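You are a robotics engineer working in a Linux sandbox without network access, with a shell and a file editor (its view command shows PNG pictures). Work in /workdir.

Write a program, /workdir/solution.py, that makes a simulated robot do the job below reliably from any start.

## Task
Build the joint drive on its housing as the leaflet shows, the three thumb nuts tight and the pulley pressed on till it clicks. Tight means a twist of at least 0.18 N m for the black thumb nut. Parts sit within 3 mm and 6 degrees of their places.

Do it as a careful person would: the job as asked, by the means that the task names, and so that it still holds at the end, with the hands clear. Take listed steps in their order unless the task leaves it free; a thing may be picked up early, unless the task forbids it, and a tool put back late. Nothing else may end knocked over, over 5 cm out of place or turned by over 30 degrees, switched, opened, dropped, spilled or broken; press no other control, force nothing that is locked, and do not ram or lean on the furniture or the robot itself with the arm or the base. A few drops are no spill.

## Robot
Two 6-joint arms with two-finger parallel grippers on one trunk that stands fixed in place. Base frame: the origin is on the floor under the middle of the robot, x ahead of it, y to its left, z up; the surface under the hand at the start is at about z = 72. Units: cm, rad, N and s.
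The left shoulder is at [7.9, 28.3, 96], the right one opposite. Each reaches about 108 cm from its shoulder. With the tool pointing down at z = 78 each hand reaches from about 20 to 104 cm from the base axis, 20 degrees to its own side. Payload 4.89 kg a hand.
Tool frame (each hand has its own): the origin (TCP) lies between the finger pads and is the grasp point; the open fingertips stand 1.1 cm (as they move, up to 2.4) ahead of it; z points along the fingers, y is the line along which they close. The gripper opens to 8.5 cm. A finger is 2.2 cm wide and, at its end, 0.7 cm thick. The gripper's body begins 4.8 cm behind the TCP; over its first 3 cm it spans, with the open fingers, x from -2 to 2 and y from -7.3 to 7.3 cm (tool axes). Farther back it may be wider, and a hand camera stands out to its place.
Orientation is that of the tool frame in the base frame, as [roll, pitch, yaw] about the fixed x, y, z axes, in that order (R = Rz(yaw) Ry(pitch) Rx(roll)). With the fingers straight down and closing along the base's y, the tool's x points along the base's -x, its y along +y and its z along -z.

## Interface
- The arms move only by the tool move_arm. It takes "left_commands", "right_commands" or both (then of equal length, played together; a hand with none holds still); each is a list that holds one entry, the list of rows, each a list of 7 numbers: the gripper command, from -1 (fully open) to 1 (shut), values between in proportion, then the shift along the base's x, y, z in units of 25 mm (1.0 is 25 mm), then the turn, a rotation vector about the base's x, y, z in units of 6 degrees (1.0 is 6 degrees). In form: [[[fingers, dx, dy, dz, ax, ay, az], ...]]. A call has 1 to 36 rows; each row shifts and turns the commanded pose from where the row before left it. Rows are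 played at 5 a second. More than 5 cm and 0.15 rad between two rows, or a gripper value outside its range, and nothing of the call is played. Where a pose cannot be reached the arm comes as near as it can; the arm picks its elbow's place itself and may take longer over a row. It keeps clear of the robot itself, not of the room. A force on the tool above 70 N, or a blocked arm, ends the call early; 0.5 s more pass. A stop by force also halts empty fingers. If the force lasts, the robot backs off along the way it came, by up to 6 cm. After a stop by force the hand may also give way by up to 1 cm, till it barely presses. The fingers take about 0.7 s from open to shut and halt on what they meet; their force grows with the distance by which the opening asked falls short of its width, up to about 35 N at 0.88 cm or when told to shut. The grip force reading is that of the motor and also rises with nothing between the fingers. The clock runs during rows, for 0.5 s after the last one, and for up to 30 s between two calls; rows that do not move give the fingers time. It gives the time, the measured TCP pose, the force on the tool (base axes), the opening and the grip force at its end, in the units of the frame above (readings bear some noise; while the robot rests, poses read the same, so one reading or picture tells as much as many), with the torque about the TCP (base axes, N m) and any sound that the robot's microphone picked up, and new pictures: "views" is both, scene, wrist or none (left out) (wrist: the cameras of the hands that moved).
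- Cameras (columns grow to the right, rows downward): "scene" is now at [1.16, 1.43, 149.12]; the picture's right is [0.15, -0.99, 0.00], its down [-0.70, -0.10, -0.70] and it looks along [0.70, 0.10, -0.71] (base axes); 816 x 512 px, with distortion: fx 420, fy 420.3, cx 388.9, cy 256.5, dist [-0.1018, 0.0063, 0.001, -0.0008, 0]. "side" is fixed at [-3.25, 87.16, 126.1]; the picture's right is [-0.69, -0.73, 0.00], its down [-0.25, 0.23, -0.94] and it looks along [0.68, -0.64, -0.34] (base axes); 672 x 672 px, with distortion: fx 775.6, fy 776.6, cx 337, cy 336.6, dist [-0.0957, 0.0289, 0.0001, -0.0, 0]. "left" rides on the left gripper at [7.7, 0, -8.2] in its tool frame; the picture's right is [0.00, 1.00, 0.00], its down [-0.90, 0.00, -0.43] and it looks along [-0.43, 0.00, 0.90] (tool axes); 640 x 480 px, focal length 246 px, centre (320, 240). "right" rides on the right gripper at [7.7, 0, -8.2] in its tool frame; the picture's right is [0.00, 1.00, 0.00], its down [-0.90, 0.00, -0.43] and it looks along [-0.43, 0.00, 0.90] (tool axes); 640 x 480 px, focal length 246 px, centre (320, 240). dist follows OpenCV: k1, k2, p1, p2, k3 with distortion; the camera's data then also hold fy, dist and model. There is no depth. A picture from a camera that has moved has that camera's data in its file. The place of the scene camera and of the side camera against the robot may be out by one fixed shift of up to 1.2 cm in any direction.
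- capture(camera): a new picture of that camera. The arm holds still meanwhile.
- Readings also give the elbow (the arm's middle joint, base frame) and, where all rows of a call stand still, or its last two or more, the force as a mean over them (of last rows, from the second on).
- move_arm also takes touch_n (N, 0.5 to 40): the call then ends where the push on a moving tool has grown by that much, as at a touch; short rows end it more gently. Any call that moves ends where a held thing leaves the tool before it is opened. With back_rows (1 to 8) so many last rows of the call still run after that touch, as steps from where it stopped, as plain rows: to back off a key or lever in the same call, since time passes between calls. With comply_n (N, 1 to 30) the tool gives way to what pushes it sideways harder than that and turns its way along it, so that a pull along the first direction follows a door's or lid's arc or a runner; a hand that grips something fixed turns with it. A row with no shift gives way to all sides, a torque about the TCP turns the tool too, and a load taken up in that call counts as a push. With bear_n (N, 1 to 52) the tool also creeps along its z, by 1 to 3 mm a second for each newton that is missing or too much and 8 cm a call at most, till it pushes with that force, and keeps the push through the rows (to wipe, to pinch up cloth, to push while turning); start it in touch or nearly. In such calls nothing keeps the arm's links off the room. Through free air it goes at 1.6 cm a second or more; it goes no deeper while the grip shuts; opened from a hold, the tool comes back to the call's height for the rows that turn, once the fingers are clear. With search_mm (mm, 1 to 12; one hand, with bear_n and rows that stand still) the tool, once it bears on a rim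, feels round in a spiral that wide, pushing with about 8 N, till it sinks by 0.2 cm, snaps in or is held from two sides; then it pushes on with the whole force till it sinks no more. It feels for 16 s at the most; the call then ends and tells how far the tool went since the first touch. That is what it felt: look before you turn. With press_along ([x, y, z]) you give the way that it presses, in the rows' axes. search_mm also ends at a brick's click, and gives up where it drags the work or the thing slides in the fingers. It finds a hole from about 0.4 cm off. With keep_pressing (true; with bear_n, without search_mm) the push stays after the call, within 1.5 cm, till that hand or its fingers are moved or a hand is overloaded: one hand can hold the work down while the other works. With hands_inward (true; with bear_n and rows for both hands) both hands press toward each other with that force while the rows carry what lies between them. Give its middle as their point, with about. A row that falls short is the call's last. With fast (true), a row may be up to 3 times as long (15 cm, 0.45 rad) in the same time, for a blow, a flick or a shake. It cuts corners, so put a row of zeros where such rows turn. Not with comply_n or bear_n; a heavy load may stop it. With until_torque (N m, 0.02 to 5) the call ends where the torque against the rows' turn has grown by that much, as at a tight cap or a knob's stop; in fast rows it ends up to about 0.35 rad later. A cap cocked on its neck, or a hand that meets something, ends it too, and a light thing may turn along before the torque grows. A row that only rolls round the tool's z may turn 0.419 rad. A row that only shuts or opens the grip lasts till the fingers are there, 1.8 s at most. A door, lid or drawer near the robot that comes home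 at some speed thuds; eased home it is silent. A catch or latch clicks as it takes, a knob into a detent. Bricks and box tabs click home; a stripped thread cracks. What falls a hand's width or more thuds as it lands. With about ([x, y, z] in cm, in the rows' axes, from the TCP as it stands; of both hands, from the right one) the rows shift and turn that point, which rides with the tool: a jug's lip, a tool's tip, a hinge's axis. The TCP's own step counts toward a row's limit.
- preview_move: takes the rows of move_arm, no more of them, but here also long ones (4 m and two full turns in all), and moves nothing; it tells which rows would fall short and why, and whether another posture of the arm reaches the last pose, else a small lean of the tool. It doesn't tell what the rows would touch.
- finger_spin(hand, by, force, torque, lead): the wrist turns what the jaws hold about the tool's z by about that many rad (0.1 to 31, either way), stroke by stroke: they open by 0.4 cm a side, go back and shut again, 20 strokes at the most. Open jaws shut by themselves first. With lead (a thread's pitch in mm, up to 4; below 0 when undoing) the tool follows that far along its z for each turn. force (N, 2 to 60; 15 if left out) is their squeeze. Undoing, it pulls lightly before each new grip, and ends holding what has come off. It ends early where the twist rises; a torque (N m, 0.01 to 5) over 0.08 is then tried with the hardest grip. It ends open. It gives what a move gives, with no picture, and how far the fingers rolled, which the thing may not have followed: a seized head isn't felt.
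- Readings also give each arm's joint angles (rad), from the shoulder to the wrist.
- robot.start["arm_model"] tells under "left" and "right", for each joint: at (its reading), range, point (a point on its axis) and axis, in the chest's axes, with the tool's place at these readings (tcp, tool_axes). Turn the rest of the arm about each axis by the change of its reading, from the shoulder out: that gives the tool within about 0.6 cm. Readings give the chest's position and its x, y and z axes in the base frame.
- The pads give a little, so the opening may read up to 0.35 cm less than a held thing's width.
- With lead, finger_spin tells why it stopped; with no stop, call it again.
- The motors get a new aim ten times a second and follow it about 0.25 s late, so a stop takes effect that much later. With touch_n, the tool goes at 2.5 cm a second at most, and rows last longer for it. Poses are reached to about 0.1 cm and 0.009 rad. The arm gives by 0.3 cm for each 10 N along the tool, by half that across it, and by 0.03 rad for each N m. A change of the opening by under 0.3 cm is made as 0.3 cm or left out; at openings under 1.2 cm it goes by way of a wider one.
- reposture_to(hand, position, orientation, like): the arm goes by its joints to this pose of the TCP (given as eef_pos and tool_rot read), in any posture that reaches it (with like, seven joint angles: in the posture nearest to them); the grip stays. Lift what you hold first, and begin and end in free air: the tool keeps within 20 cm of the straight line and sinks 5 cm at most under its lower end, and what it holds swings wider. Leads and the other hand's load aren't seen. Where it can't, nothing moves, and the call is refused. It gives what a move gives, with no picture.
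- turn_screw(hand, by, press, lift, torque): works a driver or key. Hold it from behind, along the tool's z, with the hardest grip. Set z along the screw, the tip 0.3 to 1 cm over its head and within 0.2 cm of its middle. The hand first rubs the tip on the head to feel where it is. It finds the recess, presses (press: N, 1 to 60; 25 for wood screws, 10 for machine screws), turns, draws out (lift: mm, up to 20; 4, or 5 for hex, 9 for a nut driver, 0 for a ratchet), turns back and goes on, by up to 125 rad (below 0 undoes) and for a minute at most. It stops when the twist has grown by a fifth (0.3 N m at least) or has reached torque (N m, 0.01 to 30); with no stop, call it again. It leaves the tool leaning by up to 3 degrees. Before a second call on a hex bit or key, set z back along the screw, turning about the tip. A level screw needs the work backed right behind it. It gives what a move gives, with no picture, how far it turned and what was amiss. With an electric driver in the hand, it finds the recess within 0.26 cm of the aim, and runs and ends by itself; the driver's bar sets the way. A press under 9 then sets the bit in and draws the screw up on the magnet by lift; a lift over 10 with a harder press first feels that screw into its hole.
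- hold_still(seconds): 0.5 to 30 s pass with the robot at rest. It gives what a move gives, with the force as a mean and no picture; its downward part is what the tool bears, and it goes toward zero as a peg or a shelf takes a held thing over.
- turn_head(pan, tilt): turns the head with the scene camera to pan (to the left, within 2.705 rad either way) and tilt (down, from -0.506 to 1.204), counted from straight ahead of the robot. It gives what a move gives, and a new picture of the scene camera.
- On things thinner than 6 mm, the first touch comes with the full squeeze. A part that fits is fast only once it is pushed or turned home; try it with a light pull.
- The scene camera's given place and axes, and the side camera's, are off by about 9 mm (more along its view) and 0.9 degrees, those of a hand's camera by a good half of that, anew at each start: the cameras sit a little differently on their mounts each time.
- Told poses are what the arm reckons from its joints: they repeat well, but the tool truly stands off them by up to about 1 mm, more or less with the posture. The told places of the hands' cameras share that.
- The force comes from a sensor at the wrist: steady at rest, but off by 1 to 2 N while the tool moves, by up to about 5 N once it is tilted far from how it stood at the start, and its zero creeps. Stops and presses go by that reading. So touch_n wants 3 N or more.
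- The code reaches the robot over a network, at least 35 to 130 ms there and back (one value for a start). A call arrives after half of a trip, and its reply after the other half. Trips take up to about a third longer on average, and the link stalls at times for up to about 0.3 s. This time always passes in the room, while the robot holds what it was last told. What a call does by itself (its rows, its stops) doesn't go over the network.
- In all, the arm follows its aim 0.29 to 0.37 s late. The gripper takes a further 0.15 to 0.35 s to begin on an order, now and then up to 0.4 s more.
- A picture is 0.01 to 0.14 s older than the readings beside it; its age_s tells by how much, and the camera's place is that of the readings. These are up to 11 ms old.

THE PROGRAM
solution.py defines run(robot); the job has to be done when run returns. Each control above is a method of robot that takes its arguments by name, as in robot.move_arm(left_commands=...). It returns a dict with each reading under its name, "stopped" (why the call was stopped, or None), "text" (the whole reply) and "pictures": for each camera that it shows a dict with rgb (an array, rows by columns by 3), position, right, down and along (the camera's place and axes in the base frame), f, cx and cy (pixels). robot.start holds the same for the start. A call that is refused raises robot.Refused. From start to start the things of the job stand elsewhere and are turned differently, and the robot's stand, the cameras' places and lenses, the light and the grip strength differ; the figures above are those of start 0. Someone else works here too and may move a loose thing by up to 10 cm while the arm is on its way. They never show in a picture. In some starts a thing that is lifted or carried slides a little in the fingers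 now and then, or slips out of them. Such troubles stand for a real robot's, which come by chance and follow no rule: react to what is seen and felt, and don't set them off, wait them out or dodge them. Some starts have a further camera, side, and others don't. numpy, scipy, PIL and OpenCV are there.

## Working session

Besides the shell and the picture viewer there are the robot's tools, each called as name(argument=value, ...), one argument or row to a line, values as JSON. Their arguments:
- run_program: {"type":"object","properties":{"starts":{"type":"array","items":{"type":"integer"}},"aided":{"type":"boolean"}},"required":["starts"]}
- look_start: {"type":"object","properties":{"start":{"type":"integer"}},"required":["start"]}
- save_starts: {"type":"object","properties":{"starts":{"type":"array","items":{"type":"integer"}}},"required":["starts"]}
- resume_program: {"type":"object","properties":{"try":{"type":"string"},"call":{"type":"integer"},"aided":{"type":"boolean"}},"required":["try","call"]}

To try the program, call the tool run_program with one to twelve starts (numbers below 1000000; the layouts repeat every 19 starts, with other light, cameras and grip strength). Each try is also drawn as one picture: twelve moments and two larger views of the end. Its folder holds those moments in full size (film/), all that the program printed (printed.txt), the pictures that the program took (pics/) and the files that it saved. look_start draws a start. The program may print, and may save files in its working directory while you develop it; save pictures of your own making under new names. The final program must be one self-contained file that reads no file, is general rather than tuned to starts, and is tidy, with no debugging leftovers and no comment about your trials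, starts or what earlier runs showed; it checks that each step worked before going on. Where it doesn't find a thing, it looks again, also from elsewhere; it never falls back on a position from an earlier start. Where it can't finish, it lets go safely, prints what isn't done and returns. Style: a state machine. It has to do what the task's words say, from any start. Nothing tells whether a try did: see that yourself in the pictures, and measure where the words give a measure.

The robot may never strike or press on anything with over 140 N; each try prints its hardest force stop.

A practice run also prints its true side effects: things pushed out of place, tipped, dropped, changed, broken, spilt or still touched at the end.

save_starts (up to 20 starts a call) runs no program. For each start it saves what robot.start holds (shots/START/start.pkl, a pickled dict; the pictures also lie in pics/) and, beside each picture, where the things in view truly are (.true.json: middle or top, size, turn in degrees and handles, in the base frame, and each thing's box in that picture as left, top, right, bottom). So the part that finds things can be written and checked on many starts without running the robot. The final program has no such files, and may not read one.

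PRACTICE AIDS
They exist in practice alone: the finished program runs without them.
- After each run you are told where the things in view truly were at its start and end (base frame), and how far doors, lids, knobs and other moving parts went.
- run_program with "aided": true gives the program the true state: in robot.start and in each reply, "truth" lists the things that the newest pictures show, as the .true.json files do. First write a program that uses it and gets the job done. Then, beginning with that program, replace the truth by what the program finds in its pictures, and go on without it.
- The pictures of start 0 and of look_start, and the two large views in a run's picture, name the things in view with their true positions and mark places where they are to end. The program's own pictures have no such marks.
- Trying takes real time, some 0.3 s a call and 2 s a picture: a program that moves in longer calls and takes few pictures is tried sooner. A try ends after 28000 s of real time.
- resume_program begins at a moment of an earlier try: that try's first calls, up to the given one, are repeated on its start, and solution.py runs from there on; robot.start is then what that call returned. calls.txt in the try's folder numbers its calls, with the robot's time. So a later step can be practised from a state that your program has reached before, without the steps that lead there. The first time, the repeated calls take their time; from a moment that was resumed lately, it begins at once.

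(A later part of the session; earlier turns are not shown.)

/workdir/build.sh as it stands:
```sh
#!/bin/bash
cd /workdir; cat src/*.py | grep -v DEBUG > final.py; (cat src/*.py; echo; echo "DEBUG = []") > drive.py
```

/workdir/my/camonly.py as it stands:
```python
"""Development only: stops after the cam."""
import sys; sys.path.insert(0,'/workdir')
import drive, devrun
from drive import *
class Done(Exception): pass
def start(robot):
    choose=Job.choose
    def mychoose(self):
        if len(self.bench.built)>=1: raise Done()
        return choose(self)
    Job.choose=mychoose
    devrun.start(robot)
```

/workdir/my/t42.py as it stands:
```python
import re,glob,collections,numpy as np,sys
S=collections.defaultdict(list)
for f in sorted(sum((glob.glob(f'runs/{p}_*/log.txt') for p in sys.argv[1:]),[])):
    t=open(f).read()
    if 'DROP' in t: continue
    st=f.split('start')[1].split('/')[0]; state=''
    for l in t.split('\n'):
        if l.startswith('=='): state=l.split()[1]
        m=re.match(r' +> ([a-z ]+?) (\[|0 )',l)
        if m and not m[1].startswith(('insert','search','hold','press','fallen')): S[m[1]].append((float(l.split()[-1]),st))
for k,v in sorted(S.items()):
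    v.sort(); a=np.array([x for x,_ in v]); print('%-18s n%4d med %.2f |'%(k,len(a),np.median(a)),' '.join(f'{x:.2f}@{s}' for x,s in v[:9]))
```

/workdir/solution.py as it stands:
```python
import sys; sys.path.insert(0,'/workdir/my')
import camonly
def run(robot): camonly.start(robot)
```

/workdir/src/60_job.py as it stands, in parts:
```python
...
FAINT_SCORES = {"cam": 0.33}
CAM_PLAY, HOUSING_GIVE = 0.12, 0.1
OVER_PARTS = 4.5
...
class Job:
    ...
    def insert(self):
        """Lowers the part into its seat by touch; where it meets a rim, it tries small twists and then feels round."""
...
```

run_program(
  starts=[372,208,371,369,373,389,331,398,361,338],
  aided=true,
)

```text
start 372: the program ran to its end; ended at 97 s after 49 calls; force stops 0; side effects: none; picture: runs/039_start372/film.png
truly, at the start (base frame, cm): drive housing middle [71.5, 16.8, 76.6], turned 0.0 degrees; brass cam middle [85.8, 20.8, 72.5], turned -74.0 degrees; ball bearing middle [83.6, 0.9, 72.5], turned -115.0 degrees; orange lobed disc middle [62.4, 1.0, 73.1], turned 38.0 degrees; steel pin middle [70.3, 29.7, 73.2], turned 136.0 degrees; steel pin middle [58.6, 24.7, 73.2], turned 20.0 degrees; steel pin middle [68.7, 43.2, 73.2], turned 1.0 degrees; steel pin middle [82.6, 42.0, 73.2], turned 97.0 degrees; steel pin middle [53.5, 28.7, 73.2], turned -118.0 degrees; steel pin middle [60.3, 12.6, 73.2], turned -86.0 degrees; steel pin middle [80.7, 8.0, 73.2], turned 96.0 degrees; blue output flange middle [60.4, -27.8, 74.1], turned 169.0 degrees; white cover middle [80.0, 31.6, 72.9], turned -65.0 degrees; black thumb nut middle [82.0, 12.6, 73.0], turned -120.0 degrees; black thumb nut middle [83.0, -5.3, 73.0], turned -171.0 degrees; black thumb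 nut middle [76.4, -4.5, 73.0], turned -16.0 degrees
truly, at the end (base frame, cm): drive housing middle [71.5, 16.8, 76.6], turned 0.0 degrees; brass cam middle [71.8, 16.0, 78.0], turned -3.0 degrees; ball bearing middle [83.6, 0.9, 72.5], turned -115.0 degrees; orange lobed disc middle [62.4, 1.0, 73.1], turned 38.0 degrees; steel pin middle [70.3, 29.7, 73.2], turned 136.0 degrees; steel pin middle [58.6, 24.7, 73.2], turned 20.0 degrees; steel pin middle [68.7, 43.2, 73.2], turned 1.0 degrees; steel pin middle [82.6, 42.0, 73.2], turned 97.0 degrees; steel pin middle [53.5, 28.7, 73.2], turned -118.0 degrees; steel pin middle [60.3, 12.6, 73.2], turned -86.0 degrees; steel pin middle [80.7, 8.0, 73.2], turned 96.0 degrees; blue output flange middle [60.4, -27.8, 74.1], turned 169.0 degrees; white cover middle [80.0, 31.6, 72.9], turned -65.0 degrees; black thumb nut middle [82.0, 12.6, 73.0], turned -120.0 degrees; black thumb nut middle [83.0, -5.3, 73.0], turned -171.0 degrees; black thumb nut middle [76.4, -4.5, 73.0], turned -16.0 degrees
t 96.7 real 113 calls 49 |

start 208: the program ran to its end; ended at 95 s after 49 calls; force stops 0; side effects: none; picture: runs/039_start208/film.png
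truly, at the start (base frame, cm): drive housing middle [79.9, 5.0, 76.6], turned -90.0 degrees; brass cam middle [63.5, 8.8, 72.5], turned 162.0 degrees; ball bearing middle [95.7, -9.3, 72.5], turned 53.0 degrees; orange lobed disc middle [81.3, -9.4, 73.1], turned 40.0 degrees; steel pin middle [77.7, 21.5, 73.2], turned -61.0 degrees; steel pin middle [63.2, 17.1, 73.2], turned -34.0 degrees; steel pin middle [79.7, 13.6, 73.2], turned -104.0 degrees; steel pin middle [70.7, 35.4, 73.2], turned -164.0 degrees; steel pin middle [69.3, 10.9, 73.2], turned -156.0 degrees; steel pin middle [90.2, 2.0, 73.2], turned 87.0 degrees; steel pin middle [62.5, 2.4, 73.2], turned -17.0 degrees; blue output flange middle [85.8, -21.3, 74.1], turned -74.0 degrees; white cover middle [87.8, 27.6, 72.9], turned 44.0 degrees; black thumb nut middle [76.3, -25.5, 73.0], turned -123.0 degrees; black thumb nut middle [60.1, -11.6, 73.0], turned 73.0 degrees; black thumb nut middle [94.8, -25.3, 73.0], turned -96.0 degrees
truly, at the end (base frame, cm): drive housing middle [80.0, 4.9, 76.6], turned -91.0 degrees; brass cam middle [79.2, 4.6, 78.0], turned -96.0 degrees; ball bearing middle [95.7, -9.3, 72.5], turned 53.0 degrees; orange lobed disc middle [81.3, -9.4, 73.1], turned 40.0 degrees; steel pin middle [77.7, 21.5, 73.2], turned -61.0 degrees; steel pin middle [63.2, 17.1, 73.2], turned -34.0 degrees; steel pin middle [79.7, 13.6, 73.2], turned -104.0 degrees; steel pin middle [70.7, 35.4, 73.2], turned -164.0 degrees; steel pin middle [69.3, 10.9, 73.2], turned -156.0 degrees; steel pin middle [90.2, 2.0, 73.2], turned 87.0 degrees; steel pin middle [62.5, 2.4, 73.2], turned -17.0 degrees; blue output flange middle [85.8, -21.3, 74.1], turned -74.0 degrees; white cover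 middle [87.8, 27.6, 72.9], turned 44.0 degrees; black thumb nut middle [76.3, -25.5, 73.0], turned -123.0 degrees; black thumb nut middle [60.1, -11.6, 73.0], turned 73.0 degrees; black thumb nut middle [94.8, -25.3, 73.0], turned -96.0 degrees
t 95.2 real 113 calls 49 |

start 371: the program ran to its end; ended at 105 s after 50 calls; force stops 0; side effects: none; picture: runs/039_start371/film.png
truly, at the start (base frame, cm): drive housing middle [64.9, -6.1, 76.6], turned 31.0 degrees; brass cam middle [90.6, -22.2, 72.5], turned -102.0 degrees; ball bearing middle [97.1, -46.2, 72.5], turned -49.0 degrees; orange lobed disc middle [98.5, -31.7, 73.1], turned 170.0 degrees; steel pin middle [75.7, 1.0, 73.2], turned 110.0 degrees; steel pin middle [86.2, -5.8, 73.2], turned -63.0 degrees; steel pin middle [95.3, -7.1, 73.2], turned -75.0 degrees; steel pin middle [85.9, 4.4, 73.2], turned 58.0 degrees; steel pin middle [68.8, -16.8, 73.2], turned -27.0 degrees; steel pin middle [77.0, -7.8, 73.2], turned -160.0 degrees; steel pin middle [73.1, 22.5, 73.2], turned -133.0 degrees; blue output flange middle [68.7, -36.4, 74.1], turned -20.0 degrees; white cover middle [88.0, 19.6, 72.9], turned -163.0 degrees; black thumb nut middle [81.7, -23.3, 73.0], turned -112.0 degrees; black thumb nut middle [82.3, -18.4, 73.0], turned 164.0 degrees; black thumb nut middle [91.1, -15.1, 73.0], turned 125.0 degrees
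truly, at the end (base frame, cm): drive housing middle [64.9, -6.0, 76.6], turned 31.0 degrees; brass cam middle [65.6, -6.5, 78.0], turned 26.0 degrees; ball bearing middle [97.1, -46.2, 72.5], turned -49.0 degrees; orange lobed disc middle [98.5, -31.7, 73.1], turned 170.0 degrees; steel pin middle [75.7, 1.0, 73.2], turned 110.0 degrees; steel pin middle [86.2, -5.8, 73.2], turned -63.0 degrees; steel pin middle [95.3, -7.1, 73.2], turned -75.0 degrees; steel pin middle [85.9, 4.4, 73.2], turned 58.0 degrees; steel pin middle [68.8, -16.8, 73.2], turned -27.0 degrees; steel pin middle [77.0, -7.8, 73.2], turned -160.0 degrees; steel pin middle [73.1, 22.5, 73.2], turned -133.0 degrees; blue output flange middle [68.7, -36.4, 74.1], turned -20.0 degrees; white cover middle [88.0, 19.6, 72.9], turned -163.0 degrees; black thumb nut middle [81.7, -23.3, 73.0], turned -112.0 degrees; black thumb nut middle [82.3, -18.4, 73.0], turned 164.0 degrees; black thumb nut middle [91.1, -15.1, 73.0], turned 125.0 degrees
t 105.3 real 122 calls 50 |

start 369: the program ran to its end; ended at 144 s after 65 calls; force stops 0; side effects: none; picture: runs/039_start369/film.png
truly, at the start (base frame, cm): drive housing middle [94.1, 7.2, 76.6], turned -94.0 degrees; brass cam middle [76.4, -37.1, 72.5], turned 65.0 degrees; ball bearing middle [80.8, 7.2, 72.5], turned 51.0 degrees; orange lobed disc middle [89.6, -12.5, 73.1], turned -88.0 degrees; steel pin middle [81.8, 30.4, 73.2], turned -76.0 degrees; steel pin middle [94.0, 31.7, 73.2], turned 46.0 degrees; steel pin middle [78.3, 14.0, 73.2], turned 42.0 degrees; steel pin middle [84.8, 19.0, 73.2], turned -19.0 degrees; steel pin middle [94.9, 21.0, 73.2], turned -78.0 degrees; steel pin middle [74.5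, 17.5, 73.2], turned 149.0 degrees; steel pin middle [89.7, 17.4, 73.2], turned 37.0 degrees; blue output flange middle [96.2, -24.0, 74.1], turned -42.0 degrees; white cover middle [69.1, 8.0, 72.9], turned 111.0 degrees; black thumb nut middle [75.2, -2.5, 73.0], turned 80.0 degrees; black thumb nut middle [84.3, 14.1, 73.0], turned 148.0 degrees; black thumb nut middle [88.1, -3.5, 73.0], turned 96.0 degrees
truly, at the end (base frame, cm): drive housing middle [73.0, -15.1, 76.6], turned -110.0 degrees; brass cam middle [72.1, -15.1, 78.0], turned -116.0 degrees; ball bearing middle [80.8, 7.2, 72.5], turned 51.0 degrees; orange lobed disc middle [89.6, -12.5, 73.1], turned -88.0 degrees; steel pin middle [81.8, 30.4, 73.2], turned -76.0 degrees; steel pin middle [94.0, 31.7, 73.2], turned 46.0 degrees; steel pin middle [78.3, 14.0, 73.2], turned 42.0 degrees; steel pin middle [84.8, 19.0, 73.2], turned -19.0 degrees; steel pin middle [94.9, 21.0, 73.2], turned -78.0 degrees; steel pin middle [74.5, 17.5, 73.2], turned 149.0 degrees; steel pin middle [89.7, 17.4, 73.2], turned 37.0 degrees; blue output flange middle [96.2, -24.0, 74.1], turned -42.0 degrees; white cover middle [69.1, 8.0, 72.9], turned 111.0 degrees; black thumb nut middle [75.2, -2.5, 73.0], turned 80.0 degrees; black thumb nut middle [84.3, 14.1, 73.0], turned 148.0 degrees; black thumb nut middle [88.1, -3.5, 73.0], turned 96.0 degrees
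t 144.2 real 171 calls 65 |

start 373: the program ran to its end; ended at 99 s after 49 calls; force stops 0; side effects: none; picture: runs/039_start373/film.png
truly, at the start (base frame, cm): drive housing middle [82.3, 5.3, 76.6], turned -167.0 degrees; brass cam middle [66.6, 4.1, 72.5], turned 13.0 degrees; ball bearing middle [67.1, -14.3, 72.5], turned 24.0 degrees; orange lobed disc middle [91.9, -19.0, 73.1], turned -159.0 degrees; steel pin middle [70.7, 36.4, 73.2], turned 49.0 degrees; steel pin middle [61.3, 18.4, 73.2], turned -93.0 degrees; steel pin middle [80.6, 16.0, 73.2], turned -23.0 degrees; steel pin middle [81.7, -9.5, 73.2], turned -4.0 degrees; steel pin middle [64.0, 21.9, 73.2], turned -128.0 degrees; steel pin middle [72.7, 15.1, 73.2], turned -76.0 degrees; steel pin middle [71.0, 5.0, 73.2], turned -170.0 degrees; blue output flange middle [81.8, -18.7, 74.1], turned -169.0 degrees; white cover middle [85.7, 31.4, 72.9], turned -109.0 degrees; black thumb nut middle [64.6, -6.0, 73.0], turned -17.0 degrees; black thumb nut middle [90.2, -10.8, 73.0], turned 124.0 degrees; black thumb nut middle [59.4, -11.5, 73.0], turned -110.0 degrees
truly, at the end (base frame, cm): drive housing middle [82.4, 5.2, 76.6], turned -168.0 degrees; brass cam middle [81.9, 6.0, 78.0], turned -174.0 degrees; ball bearing middle [67.1, -14.3, 72.5], turned 24.0 degrees; orange lobed disc middle [91.9, -19.0, 73.1], turned -159.0 degrees; steel pin middle [70.7, 36.4, 73.2], turned 49.0 degrees; steel pin middle [61.3, 18.4, 73.2], turned -93.0 degrees; steel pin middle [80.6, 16.0, 73.2], turned -23.0 degrees; steel pin middle [81.7, -9.5, 73.2], turned -4.0 degrees; steel pin middle [64.0, 21.9, 73.2], turned -128.0 degrees; steel pin middle [72.7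, 15.1, 73.2], turned -76.0 degrees; steel pin middle [71.0, 5.0, 73.2], turned -170.0 degrees; blue output flange middle [81.8, -18.7, 74.1], turned -169.0 degrees; white cover middle [85.7, 31.4, 72.9], turned -109.0 degrees; black thumb nut middle [64.6, -6.0, 73.0], turned -17.0 degrees; black thumb nut middle [90.2, -10.8, 73.0], turned 124.0 degrees; black thumb nut middle [59.4, -11.5, 73.0], turned -110.0 degrees
t 98.8 real 111 calls 49 |

start 389: the program ran to its end; ended at 101 s after 49 calls; force stops 0; side effects: none; picture: runs/039_start389/film.png
truly, at the start (base frame, cm): drive housing middle [76.1, 7.8, 76.6], turned -46.0 degrees; brass cam middle [68.8, -5.6, 72.5], turned -166.0 degrees; ball bearing middle [82.6, -23.6, 72.5], turned 144.0 degrees; orange lobed disc middle [93.9, -5.4, 73.1], turned -128.0 degrees; steel pin middle [72.9, 21.0, 73.2], turned 56.0 degrees; steel pin middle [59.8, 5.3, 73.2], turned 62.0 degrees; steel pin middle [62.1, 12.8, 73.2], turned 57.0 degrees; steel pin middle [59.4, 21.6, 73.2], turned 120.0 degrees; steel pin middle [64.6, 6.1, 73.2], turned 157.0 degrees; steel pin middle [88.2, 11.5, 73.2], turned -20.0 degrees; steel pin middle [98.0, 4.6, 73.2], turned 81.0 degrees; blue output flange middle [77.4, -14.9, 74.1], turned -88.0 degrees; white cover middle [87.6, 25.1, 72.9], turned 97.0 degrees; black thumb nut middle [74.1, -24.5, 73.0], turned -63.0 degrees; black thumb nut middle [80.8, -5.2, 73.0], turned -176.0 degrees; black thumb nut middle [63.0, -16.7, 73.0], turned 41.0 degrees
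truly, at the end (base frame, cm): drive housing middle [76.0, 7.8, 76.6], turned -46.0 degrees; brass cam middle [75.7, 7.1, 78.0], turned -43.0 degrees; ball bearing middle [82.6, -23.6, 72.5], turned 144.0 degrees; orange lobed disc middle [93.9, -5.4, 73.1], turned -128.0 degrees; steel pin middle [72.9, 21.0, 73.2], turned 56.0 degrees; steel pin middle [59.8, 5.3, 73.2], turned 62.0 degrees; steel pin middle [62.1, 12.8, 73.2], turned 57.0 degrees; steel pin middle [59.4, 21.6, 73.2], turned 120.0 degrees; steel pin middle [64.6, 6.1, 73.2], turned 157.0 degrees; steel pin middle [88.2, 11.5, 73.2], turned -20.0 degrees; steel pin middle [98.0, 4.6, 73.2], turned 81.0 degrees; blue output flange middle [77.4, -14.9, 74.1], turned -88.0 degrees; white cover middle [87.6, 25.1, 72.9], turned 97.0 degrees; black thumb nut middle [74.1, -24.5, 73.0], turned -63.0 degrees; black thumb nut middle [80.8, -5.2, 73.0], turned -176.0 degrees; black thumb nut middle [63.0, -16.7, 73.0], turned 41.0 degrees
t 101.1 real 121 calls 49 |

start 331: the program ran to its end; ended at 124 s after 61 calls; force stops 0; side effects: none; picture: runs/039_start331/film.png
truly, at the start (base frame, cm): drive housing middle [94.1, 7.2, 76.6], turned -94.0 degrees; brass cam middle [76.4, -37.1, 72.5], turned 65.0 degrees; ball bearing middle [80.8, 7.2, 72.5], turned 51.0 degrees; orange lobed disc middle [89.6, -12.5, 73.1], turned -88.0 degrees; steel pin middle [81.8, 30.4, 73.2], turned -76.0 degrees; steel pin middle [94.0, 31.7, 73.2], turned 46.0 degrees; steel pin middle [78.3, 14.0, 73.2], turned 42.0 degrees; steel pin middle [84.8, 19.0, 73.2], turned -19.0 degrees; steel pin middle [94.9, 21.0, 73.2], turned -78.0 degrees; steel pin middle [74.5, 17.5, 73.2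], turned 149.0 degrees; steel pin middle [89.7, 17.4, 73.2], turned 37.0 degrees; blue output flange middle [96.2, -24.0, 74.1], turned -42.0 degrees; white cover middle [69.1, 8.0, 72.9], turned 111.0 degrees; black thumb nut middle [75.2, -2.5, 73.0], turned 80.0 degrees; black thumb nut middle [84.3, 14.1, 73.0], turned 148.0 degrees; black thumb nut middle [88.1, -3.5, 73.0], turned 96.0 degrees
truly, at the end (base frame, cm): drive housing middle [73.3, -15.2, 76.6], turned -112.0 degrees; brass cam middle [72.4, -15.2, 78.0], turned -119.0 degrees; ball bearing middle [80.8, 7.2, 72.5], turned 51.0 degrees; orange lobed disc middle [89.6, -12.5, 73.1], turned -88.0 degrees; steel pin middle [81.8, 30.4, 73.2], turned -76.0 degrees; steel pin middle [94.0, 31.7, 73.2], turned 46.0 degrees; steel pin middle [78.3, 14.0, 73.2], turned 42.0 degrees; steel pin middle [84.8, 19.0, 73.2], turned -19.0 degrees; steel pin middle [94.9, 21.0, 73.2], turned -78.0 degrees; steel pin middle [74.5, 17.5, 73.2], turned 149.0 degrees; steel pin middle [89.7, 17.4, 73.2], turned 37.0 degrees; blue output flange middle [96.2, -24.0, 74.1], turned -42.0 degrees; white cover middle [69.1, 8.0, 72.9], turned 111.0 degrees; black thumb nut middle [75.2, -2.5, 73.0], turned 80.0 degrees; black thumb nut middle [84.3, 14.1, 73.0], turned 148.0 degrees; black thumb nut middle [88.1, -3.5, 73.0], turned 96.0 degrees
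t 124.3 real 141 calls 61 |

start 398: the program ran to its end; ended at 94 s after 49 calls; force stops 0; side effects: none; picture: runs/039_start398/film.png
truly, at the start (base frame, cm): drive housing middle [79.9, 5.0, 76.6], turned -90.0 degrees; brass cam middle [63.5, 8.8, 72.5], turned 162.0 degrees; ball bearing middle [95.7, -9.3, 72.5], turned 53.0 degrees; orange lobed disc middle [81.3, -9.4, 73.1], turned 40.0 degrees; steel pin middle [77.7, 21.5, 73.2], turned -61.0 degrees; steel pin middle [63.2, 17.1, 73.2], turned -34.0 degrees; steel pin middle [79.7, 13.6, 73.2], turned -104.0 degrees; steel pin middle [70.7, 35.4, 73.2], turned -164.0 degrees; steel pin middle [69.3, 10.9, 73.2], turned -156.0 degrees; steel pin middle [90.2, 2.0, 73.2], turned 87.0 degrees; steel pin middle [62.5, 2.4, 73.2], turned -17.0 degrees; blue output flange middle [85.8, -21.3, 74.1], turned -74.0 degrees; white cover middle [87.8, 27.6, 72.9], turned 44.0 degrees; black thumb nut middle [76.3, -25.5, 73.0], turned -123.0 degrees; black thumb nut middle [60.1, -11.6, 73.0], turned 73.0 degrees; black thumb nut middle [94.8, -25.3, 73.0], turned -96.0 degrees
truly, at the end (base frame, cm): drive housing middle [80.0, 5.0, 76.6], turned -90.0 degrees; brass cam middle [79.2, 4.7, 78.0], turned -97.0 degrees; ball bearing middle [95.7, -9.3, 72.5], turned 53.0 degrees; orange lobed disc middle [81.3, -9.4, 73.1], turned 40.0 degrees; steel pin middle [77.7, 21.5, 73.2], turned -61.0 degrees; steel pin middle [63.2, 17.1, 73.2], turned -34.0 degrees; steel pin middle [79.7, 13.6, 73.2], turned -104.0 degrees; steel pin middle [70.7, 35.4, 73.2], turned -164.0 degrees; steel pin middle [69.3, 10.9, 73.2], turned -156.0 degrees; steel pin middle [90.2, 2.0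, 73.2], turned 87.0 degrees; steel pin middle [62.5, 2.4, 73.2], turned -17.0 degrees; blue output flange middle [85.8, -21.3, 74.1], turned -74.0 degrees; white cover middle [87.8, 27.6, 72.9], turned 44.0 degrees; black thumb nut middle [76.3, -25.5, 73.0], turned -123.0 degrees; black thumb nut middle [60.1, -11.6, 73.0], turned 73.0 degrees; black thumb nut middle [94.8, -25.3, 73.0], turned -96.0 degrees
t 93.5 real 112 calls 49 |

start 361: the program ran to its end; ended at 98 s after 49 calls; force stops 0; side effects: none; picture: runs/039_start361/film.png
truly, at the start (base frame, cm): drive housing middle [80.3, 8.4, 76.6], turned 123.0 degrees; brass cam middle [93.2, 16.6, 72.5], turned 74.0 degrees; ball bearing middle [70.6, -30.3, 72.5], turned -66.0 degrees; orange lobed disc middle [80.4, -9.9, 73.1], turned 87.0 degrees; steel pin middle [97.7, 10.6, 73.2], turned 93.0 degrees; steel pin middle [68.6, 18.7, 73.2], turned 86.0 degrees; steel pin middle [63.3, 7.7, 73.2], turned -54.0 degrees; steel pin middle [69.6, 36.2, 73.2], turned 62.0 degrees; steel pin middle [67.8, 40.1, 73.2], turned -109.0 degrees; steel pin middle [89.6, 20.0, 73.2], turned 152.0 degrees; steel pin middle [93.5, 13.3, 73.2], turned 73.0 degrees; blue output flange middle [94.7, -20.3, 74.1], turned 49.0 degrees; white cover middle [92.3, 33.0, 72.9], turned -118.0 degrees; black thumb nut middle [92.0, 6.8, 73.0], turned -7.0 degrees; black thumb nut middle [76.6, -17.1, 73.0], turned 0.0 degrees; black thumb nut middle [71.8, -4.7, 73.0], turned -33.0 degrees
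truly, at the end (base frame, cm): drive housing middle [80.3, 8.4, 76.6], turned 123.0 degrees; brass cam middle [80.8, 9.0, 78.0], turned 126.0 degrees; ball bearing middle [70.6, -30.3, 72.5], turned -66.0 degrees; orange lobed disc middle [80.4, -9.9, 73.1], turned 87.0 degrees; steel pin middle [97.7, 10.6, 73.2], turned 93.0 degrees; steel pin middle [68.6, 18.7, 73.2], turned 86.0 degrees; steel pin middle [63.3, 7.7, 73.2], turned -54.0 degrees; steel pin middle [69.6, 36.2, 73.2], turned 62.0 degrees; steel pin middle [67.8, 40.1, 73.2], turned -109.0 degrees; steel pin middle [89.6, 20.0, 73.2], turned 152.0 degrees; steel pin middle [93.5, 13.3, 73.2], turned 73.0 degrees; blue output flange middle [94.7, -20.3, 74.1], turned 49.0 degrees; white cover middle [92.3, 33.0, 72.9], turned -118.0 degrees; black thumb nut middle [92.0, 6.8, 73.0], turned -7.0 degrees; black thumb nut middle [76.6, -17.1, 73.0], turned 0.0 degrees; black thumb nut middle [71.8, -4.7, 73.0], turned -33.0 degrees
t 98.2 real 122 calls 49 |

start 338: the program ran to its end; ended at 93 s after 49 calls; force stops 0; side effects: none; picture: runs/039_start338/film.png
truly, at the start (base frame, cm): drive housing middle [73.6, -4.7, 76.6], turned -65.0 degrees; brass cam middle [58.9, 7.5, 72.5], turned -49.0 degrees; ball bearing middle [86.8, -22.8, 72.5], turned -177.0 degrees; orange lobed disc middle [55.8, -31.5, 73.1], turned -178.0 degrees; steel pin middle [84.7, -1.5, 73.2], turned -172.0 degrees; steel pin middle [84.5, 3.0, 73.2], turned 60.0 degrees; steel pin middle [64.4, 10.0, 73.2], turned -3.0 degrees; steel pin middle [70.0, 6.8, 73.2], turned -177.0 degrees; steel pin middle [59.4, 12.7, 73.2], turned 174.0 degrees; steel pin middle [88.3, -6.2, 73.2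], turned 25.0 degrees; steel pin middle [59.8, -1.0, 73.2], turned -78.0 degrees; blue output flange middle [75.2, -35.6, 74.1], turned -25.0 degrees; white cover middle [79.7, 19.0, 72.9], turned -110.0 degrees; black thumb nut middle [88.8, -0.5, 73.0], turned 165.0 degrees; black thumb nut middle [70.1, -17.1, 73.0], turned -125.0 degrees; black thumb nut middle [85.9, -17.4, 73.0], turned 73.0 degrees
truly, at the end (base frame, cm): drive housing middle [73.5, -4.6, 76.6], turned -64.0 degrees; brass cam middle [73.0, -5.2, 78.0], turned -58.0 degrees; ball bearing middle [86.8, -22.8, 72.5], turned -177.0 degrees; orange lobed disc middle [55.8, -31.5, 73.1], turned -178.0 degrees; steel pin middle [84.7, -1.5, 73.2], turned -172.0 degrees; steel pin middle [84.5, 3.0, 73.2], turned 60.0 degrees; steel pin middle [64.4, 10.0, 73.2], turned -3.0 degrees; steel pin middle [70.0, 6.8, 73.2], turned -177.0 degrees; steel pin middle [59.4, 12.7, 73.2], turned 174.0 degrees; steel pin middle [88.3, -6.2, 73.2], turned 25.0 degrees; steel pin middle [59.8, -1.0, 73.2], turned -78.0 degrees; blue output flange middle [75.2, -35.6, 74.1], turned -25.0 degrees; white cover middle [79.7, 19.0, 72.9], turned -110.0 degrees; black thumb nut middle [88.8, -0.5, 73.0], turned 165.0 degrees; black thumb nut middle [70.1, -17.1, 73.0], turned -125.0 degrees; black thumb nut middle [85.9, -17.4, 73.0], turned 73.0 degrees
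t 92.9 real 121 calls 49 |
```

```bash
cd /workdir; cp my/final_032.py solution.py; python3 my/t42.py 039 | cut -c1-150; python3 my/t34.py 039; for s in 208 398 338; do sed -n '/== centre/,/== choose/p' runs/039_start$s/log.txt | cut -c1-130 | grep -v vw; done
```

```text
bearing            n  10 med 0.35 | 0.12@371 0.19@208 0.28@373 0.33@372 0.34@398 0.37@338 0.53@369 0.78@361 0.80@389
calibration        n  20 med 0.17 | 0.13@338 0.14@372 0.14@373 0.14@389 0.15@371 0.16@361 0.16@369 0.17@208 0.17@331
cam                n  10 med 0.77 | 0.45@389 0.53@371 0.63@373 0.76@361 0.77@208 0.77@398 0.82@369 0.82@372 0.86@338
cover              n  10 med 0.84 | 0.77@389 0.79@361 0.81@208 0.82@331 0.84@371 0.84@373 0.84@398 0.85@338 0.85@372
disc               n  10 med 0.79 | 0.62@371 0.69@373 0.77@208 0.78@372 0.79@338 0.79@389 0.83@369 0.84@398 0.92@331
flange             n  10 med 0.76 | 0.64@371 0.69@372 0.70@208 0.70@361 0.73@369 0.79@373 0.80@331 0.85@338 0.85@398
held cam           n  20 med 0.77 | 0.63@373 0.65@208 0.69@372 0.69@398 0.71@331 0.71@361 0.71@398 0.74@369 0.77@338
held housing       n   2 med 0.91 | 0.89@369 0.92@331
housing            n  30 med 0.90 | 0.59@371 0.83@398 0.84@398 0.85@208 0.86@208 0.86@338 0.86@361 0.86@372 0.86@389
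leaning nut        n   4 med 0.44 | 0.31@371 0.44@371 0.44@371 0.45@371
lying nut          n   4 med 0.39 | 0.25@371 0.38@371 0.39@371 0.44@371
lying pin          n   6 med 0.00 | -0.80@371 -0.02@371 0.00@371 0.00@371 0.00@372 0.13@371
nut                n  33 med 0.90 | 0.24@371 0.56@371 0.57@371 0.57@371 0.67@371 0.69@372 0.73@371 0.73@372 0.81@208
pin                n  74 med 0.87 | 0.00@371 0.10@371 0.15@372 0.40@371 0.59@371 0.60@371 0.73@371 0.74@371 0.75@361
pulley             n  10 med 0.81 | 0.53@371 0.55@208 0.55@372 0.70@338 0.74@373 0.88@389 0.89@398 0.94@361 0.97@331
sits cam           n  10 med 0.77 | 0.51@371 0.66@389 0.68@208 0.71@372 0.75@373 0.78@338 0.84@398 0.86@361 0.87@369
still disc         n   1 med 0.96 | 0.96@371
still flange       n   1 med 0.93 | 0.93@389
still nut          n   6 med 0.95 | 0.79@369 0.90@361 0.95@331 0.95@371 0.97@372 0.97@389
still pin          n  14 med 0.94 | 0.71@208 0.76@373 0.90@331 0.90@338 0.90@361 0.90@373 0.93@338 0.95@338 1.00@208
still pulley       n   1 med 0.91 | 0.91@373
top cam            n  10 med 0.83 | 0.65@398 0.71@371 0.80@331 0.81@208 0.83@373 0.84@389 0.85@338 0.87@361 0.87@369
top housing        n   2 med 0.81 | 0.79@369 0.84@331
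upturned nut       n   4 med 0.40 | 0.26@371 0.40@371 0.40@371 0.40@371
039_start208   look  -0.8 pick  -0.1 align   1.4 | H  -5.6 dH  -1 | end  -5 n1 h0.02 left
039_start331   look   3.6 pick   3.4 align  -0.2 | H  -6.2 dH   0 | end  -7 n1 h-0.05 right
039_start338   look  -1.6 pick  -2.3 align  -0.3 | H   6.2 dH   1 | end   6 n1 h-0.03 left
039_start361   look   1.7 pick   1.1 align   1.0 | H   5.5 dH   0 | end   3 n1 h-0.02 left
039_start369   look   3.6 pick   3.4 align   3.0 | H  -6.2 dH   2 | end  -6 n2 h0.93 right
039_start371   look   1.9 pick   2.4 align  -0.5 | H  -5.7 dH   0 | end  -5 n1 h-0.05 right
039_start372   look  -3.1 pick  -2.2 align  -1.7 | H  -5.9 dH   0 | end  -3 n1 h0.01 left
039_start373   look   1.5 pick   0.3 align   0.8 | H  -6.2 dH  -1 | end  -6 n1 h-0.01 left
039_start389   look   3.2 pick   2.6 align  -1.0 | H   5.3 dH   0 | end   3 n1 h-0.05 left
039_start398   look   2.8 pick   3.0 align  -0.9 | H  -5.9 dH   0 | end  -7 n1 h0.01 left
[ 1.28   1.171  0.162 -2.459  0.1   -2.7  ] [2.202 2.066 1.334 5.336 0.831 4.584]
== centre (after call 44) real 105 at 21:28 cam
  #45 t90.8 l n4  [79.18, 4.63, 80.12] yaw 75.8 F [-0.7, 0.6, -1.1] T 0.03 w 1.96 
  #46 t91.9 l n2  [79.22, 4.64, 80.2] yaw 82.1 F [-0.1, -0.3, 0.1] T 0.0 w 1.96 
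== release (after call 46) real 108 at 21:28 cam
  #47 t93.5 l n1  [79.22, 4.64, 80.2] yaw 82.1 F [-0.1, -0.8, 0.2] T 0.01 w 2.76 
  #48 t95.2 l n5  [79.2, 4.65, 84.64] yaw 82.1 F [1.1, -0.5, -0.7] T 0.02 w 2.76 
    > housing 0 79.23 4.90 71.99 y-91.0 0.85
    > sits cam [0] -0.04 -0.03 0.00 y2.3 0.68
PRINT cam mounted
== choose (after call 49) real 113 at 21:28 cam
== centre (after call 44) real 105 at 21:28 cam
  #45 t89.5 l n4  [79.11, 4.6, 80.19] yaw 78.6 F [-2.5, 0.4, 0.1] T 0.03 w 1.96 
  #46 t90.5 l n2  [79.19, 4.59, 80.17] yaw 85.3 F [-0.5, -0.2, -0.7] T 0.01 w 1.96 
== release (after call 46) real 109 at 21:28 cam
  #47 t91.8 l n1  [79.19, 4.58, 80.17] yaw 85.3 F [0.3, -0.5, 0.1] T 0.01 w 2.75 
  #48 t93.5 l n5  [79.17, 4.55, 84.65] yaw 85.4 F [-0.5, -0.6, 0.0] T -0.01 w 2.75 
    > housing 0 79.24 4.98 72.05 y-90.2 0.86
    > sits cam [0] 0.01 -0.05 0.00 y2.5 0.84
PRINT cam mounted
== choose (after call 49) real 112 at 21:28 cam
== centre (after call 44) real 112 at 21:28 cam
  #45 t88.7 l n4  [73.0, -5.16, 80.22] yaw -52.7 F [0.5, 0.9, 0.2] T -0.03 w 1.96 
  #46 t89.8 l n2  [72.98, -5.16, 80.21] yaw -59.0 F [-0.4, 0.9, -0.2] T 0.01 w 1.96 
== release (after call 46) real 117 at 21:28 cam
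  #47 t91.2 l n1  [72.98, -5.16, 80.22] yaw -59.0 F [0.2, 0.5, 0.1] T 0.0 w 2.75 
  #48 t92.9 l n5  [72.96, -5.18, 84.73] yaw -59.0 F [-0.2, 0.6, 0.0] T 0.0 w 2.75 
    > housing 0 72.84 -4.92 72.07 y-63.9 0.88
    > sits cam [0] 0.02 0.04 0.00 y0.4 0.78
PRINT cam mounted
== choose (after call 49) real 121 at 21:28 cam
```

```bash
cd /workdir; sed -i 's/^CAM_PLAY, HOUSING_GIVE = 0.12, 0.1/CAM_PLAY, HOUSING_GIVE = 0.23, 0.11/' src/60_job.py; ./build.sh; cat > solution.py <<'EOF'
import sys; sys.path.insert(0,'/workdir/my')
import camonly
def run(robot): camonly.start(robot)
EOF
sed -n '/== recognise/,/== choose/p' runs/039_start371/log.txt | cut -c1-100
```

```text
== recognise (after call 34) real 68 at 21:27 
    > housing 0 65.47 -6.65 71.95 y31.6 0.59
    > cover [87.6 21. ] 87.73 21.08 72.05 y76.9 0.84
    > disc [ 98.4 -31.6] 98.71 -31.68 72.05 y49.6 0.62
    > flange [ 69.  -36.4] 68.87 -36.55 72.05 y39.5 0.64
    > pulley [ 62.  -45.4] 62.06 -45.40 72.05 y0.0 0.53
    > nut [ 82.6 -18.4] 82.45 -18.48 72.05 y27.9 0.73
    > nut [ 81.8 -23.4] 81.80 -23.35 72.05 y22.1 0.67
    > nut [ 91.2 -15. ] 91.21 -15.09 72.05 y35.7 0.57
    > lying nut [ 91.2 -15. ] 91.33 -15.05 72.05 y147.0 0.39
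    > leaning nut [ 91.2 -15. ] 91.32 -15.04 72.05 y161.6 0.44
    > upturned nut [ 91.2 -15. ] 91.68 -15.30 72.05 y14.8 0.40
    > lying nut [ 91.4 -15. ] 91.36 -15.03 72.05 y118.6 0.38
    > nut [ 91.4 -15. ] 91.21 -15.09 72.05 y35.7 0.56
    > leaning nut [ 91.4 -15. ] 91.31 -15.04 72.05 y164.1 0.45
    > upturned nut [ 91.4 -15. ] 91.67 -15.29 72.05 y15.2 0.40
    > leaning nut [ 91.4 -15.2] 91.31 -15.04 72.05 y165.7 0.44
    > nut [ 91.4 -15.2] 91.21 -15.09 72.05 y35.7 0.57
    > lying nut [ 91.4 -15.2] 91.49 -15.17 72.05 y-23.1 0.44
    > upturned nut [ 91.4 -15.2] 91.67 -15.30 72.05 y15.0 0.40
    > upturned nut [ 90. -22.] 90.56 -21.95 72.05 y1.2 0.26
    > nut [ 90. -22.] 90.47 -21.59 72.05 y24.8 0.24
    > lying nut [ 90. -22.] 90.50 -21.21 72.05 y95.6 0.25
    > leaning nut [ 90. -22.] 90.46 -21.39 72.05 y110.0 0.31
    > cam [ 90.8 -22. ] 90.77 -22.21 72.05 y-109.0 0.53
    > bearing [ 97.2 -45.8] 96.80 -46.08 72.05 y0.0 0.12
    > pin [86.   4.6] 85.94 4.51 72.05 y0.0 0.89
    > pin [86.4 -5.6] 86.32 -5.79 72.05 y0.0 0.59
    > lying pin [86.4 -5.6] 85.86 -5.66 72.05 y-0.1 -0.02
    > pin [73.2 22.6] 73.28 22.63 72.05 y0.0 0.84
    > pin [ 69.  -16.8] 68.90 -16.96 72.05 y0.0 0.79
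    > pin [95.4 -6.8] 95.37 -7.00 72.05 y0.0 0.74
    > pin [75.8  1. ] 75.88 1.09 72.05 y0.0 0.60
    > lying pin [75.8  1. ] 76.62 0.65 72.05 y2.5 0.13
    > pin [77.  -7.8] 77.08 -7.87 72.05 y0.0 0.73
    > pin [71. -4.] 70.48 -3.07 72.05 y0.0 0.10
    > lying pin [71. -4.] 70.93 -4.67 72.05 y39.1 0.00
    > pin [ 93.8 -30.8] 94.58 -31.51 72.05 y0.0 0.40
    > lying pin [ 93.8 -30.8] 94.51 -31.18 72.05 y-1.0 0.00
    > lying pin [67.   7.8] 67.93 7.17 72.05 y45.1 -0.80
    > pin [67.   7.8] 67.00 7.80 72.05 y0.0 0.00
== choose (after call 34) real 74 at 21:27 
```

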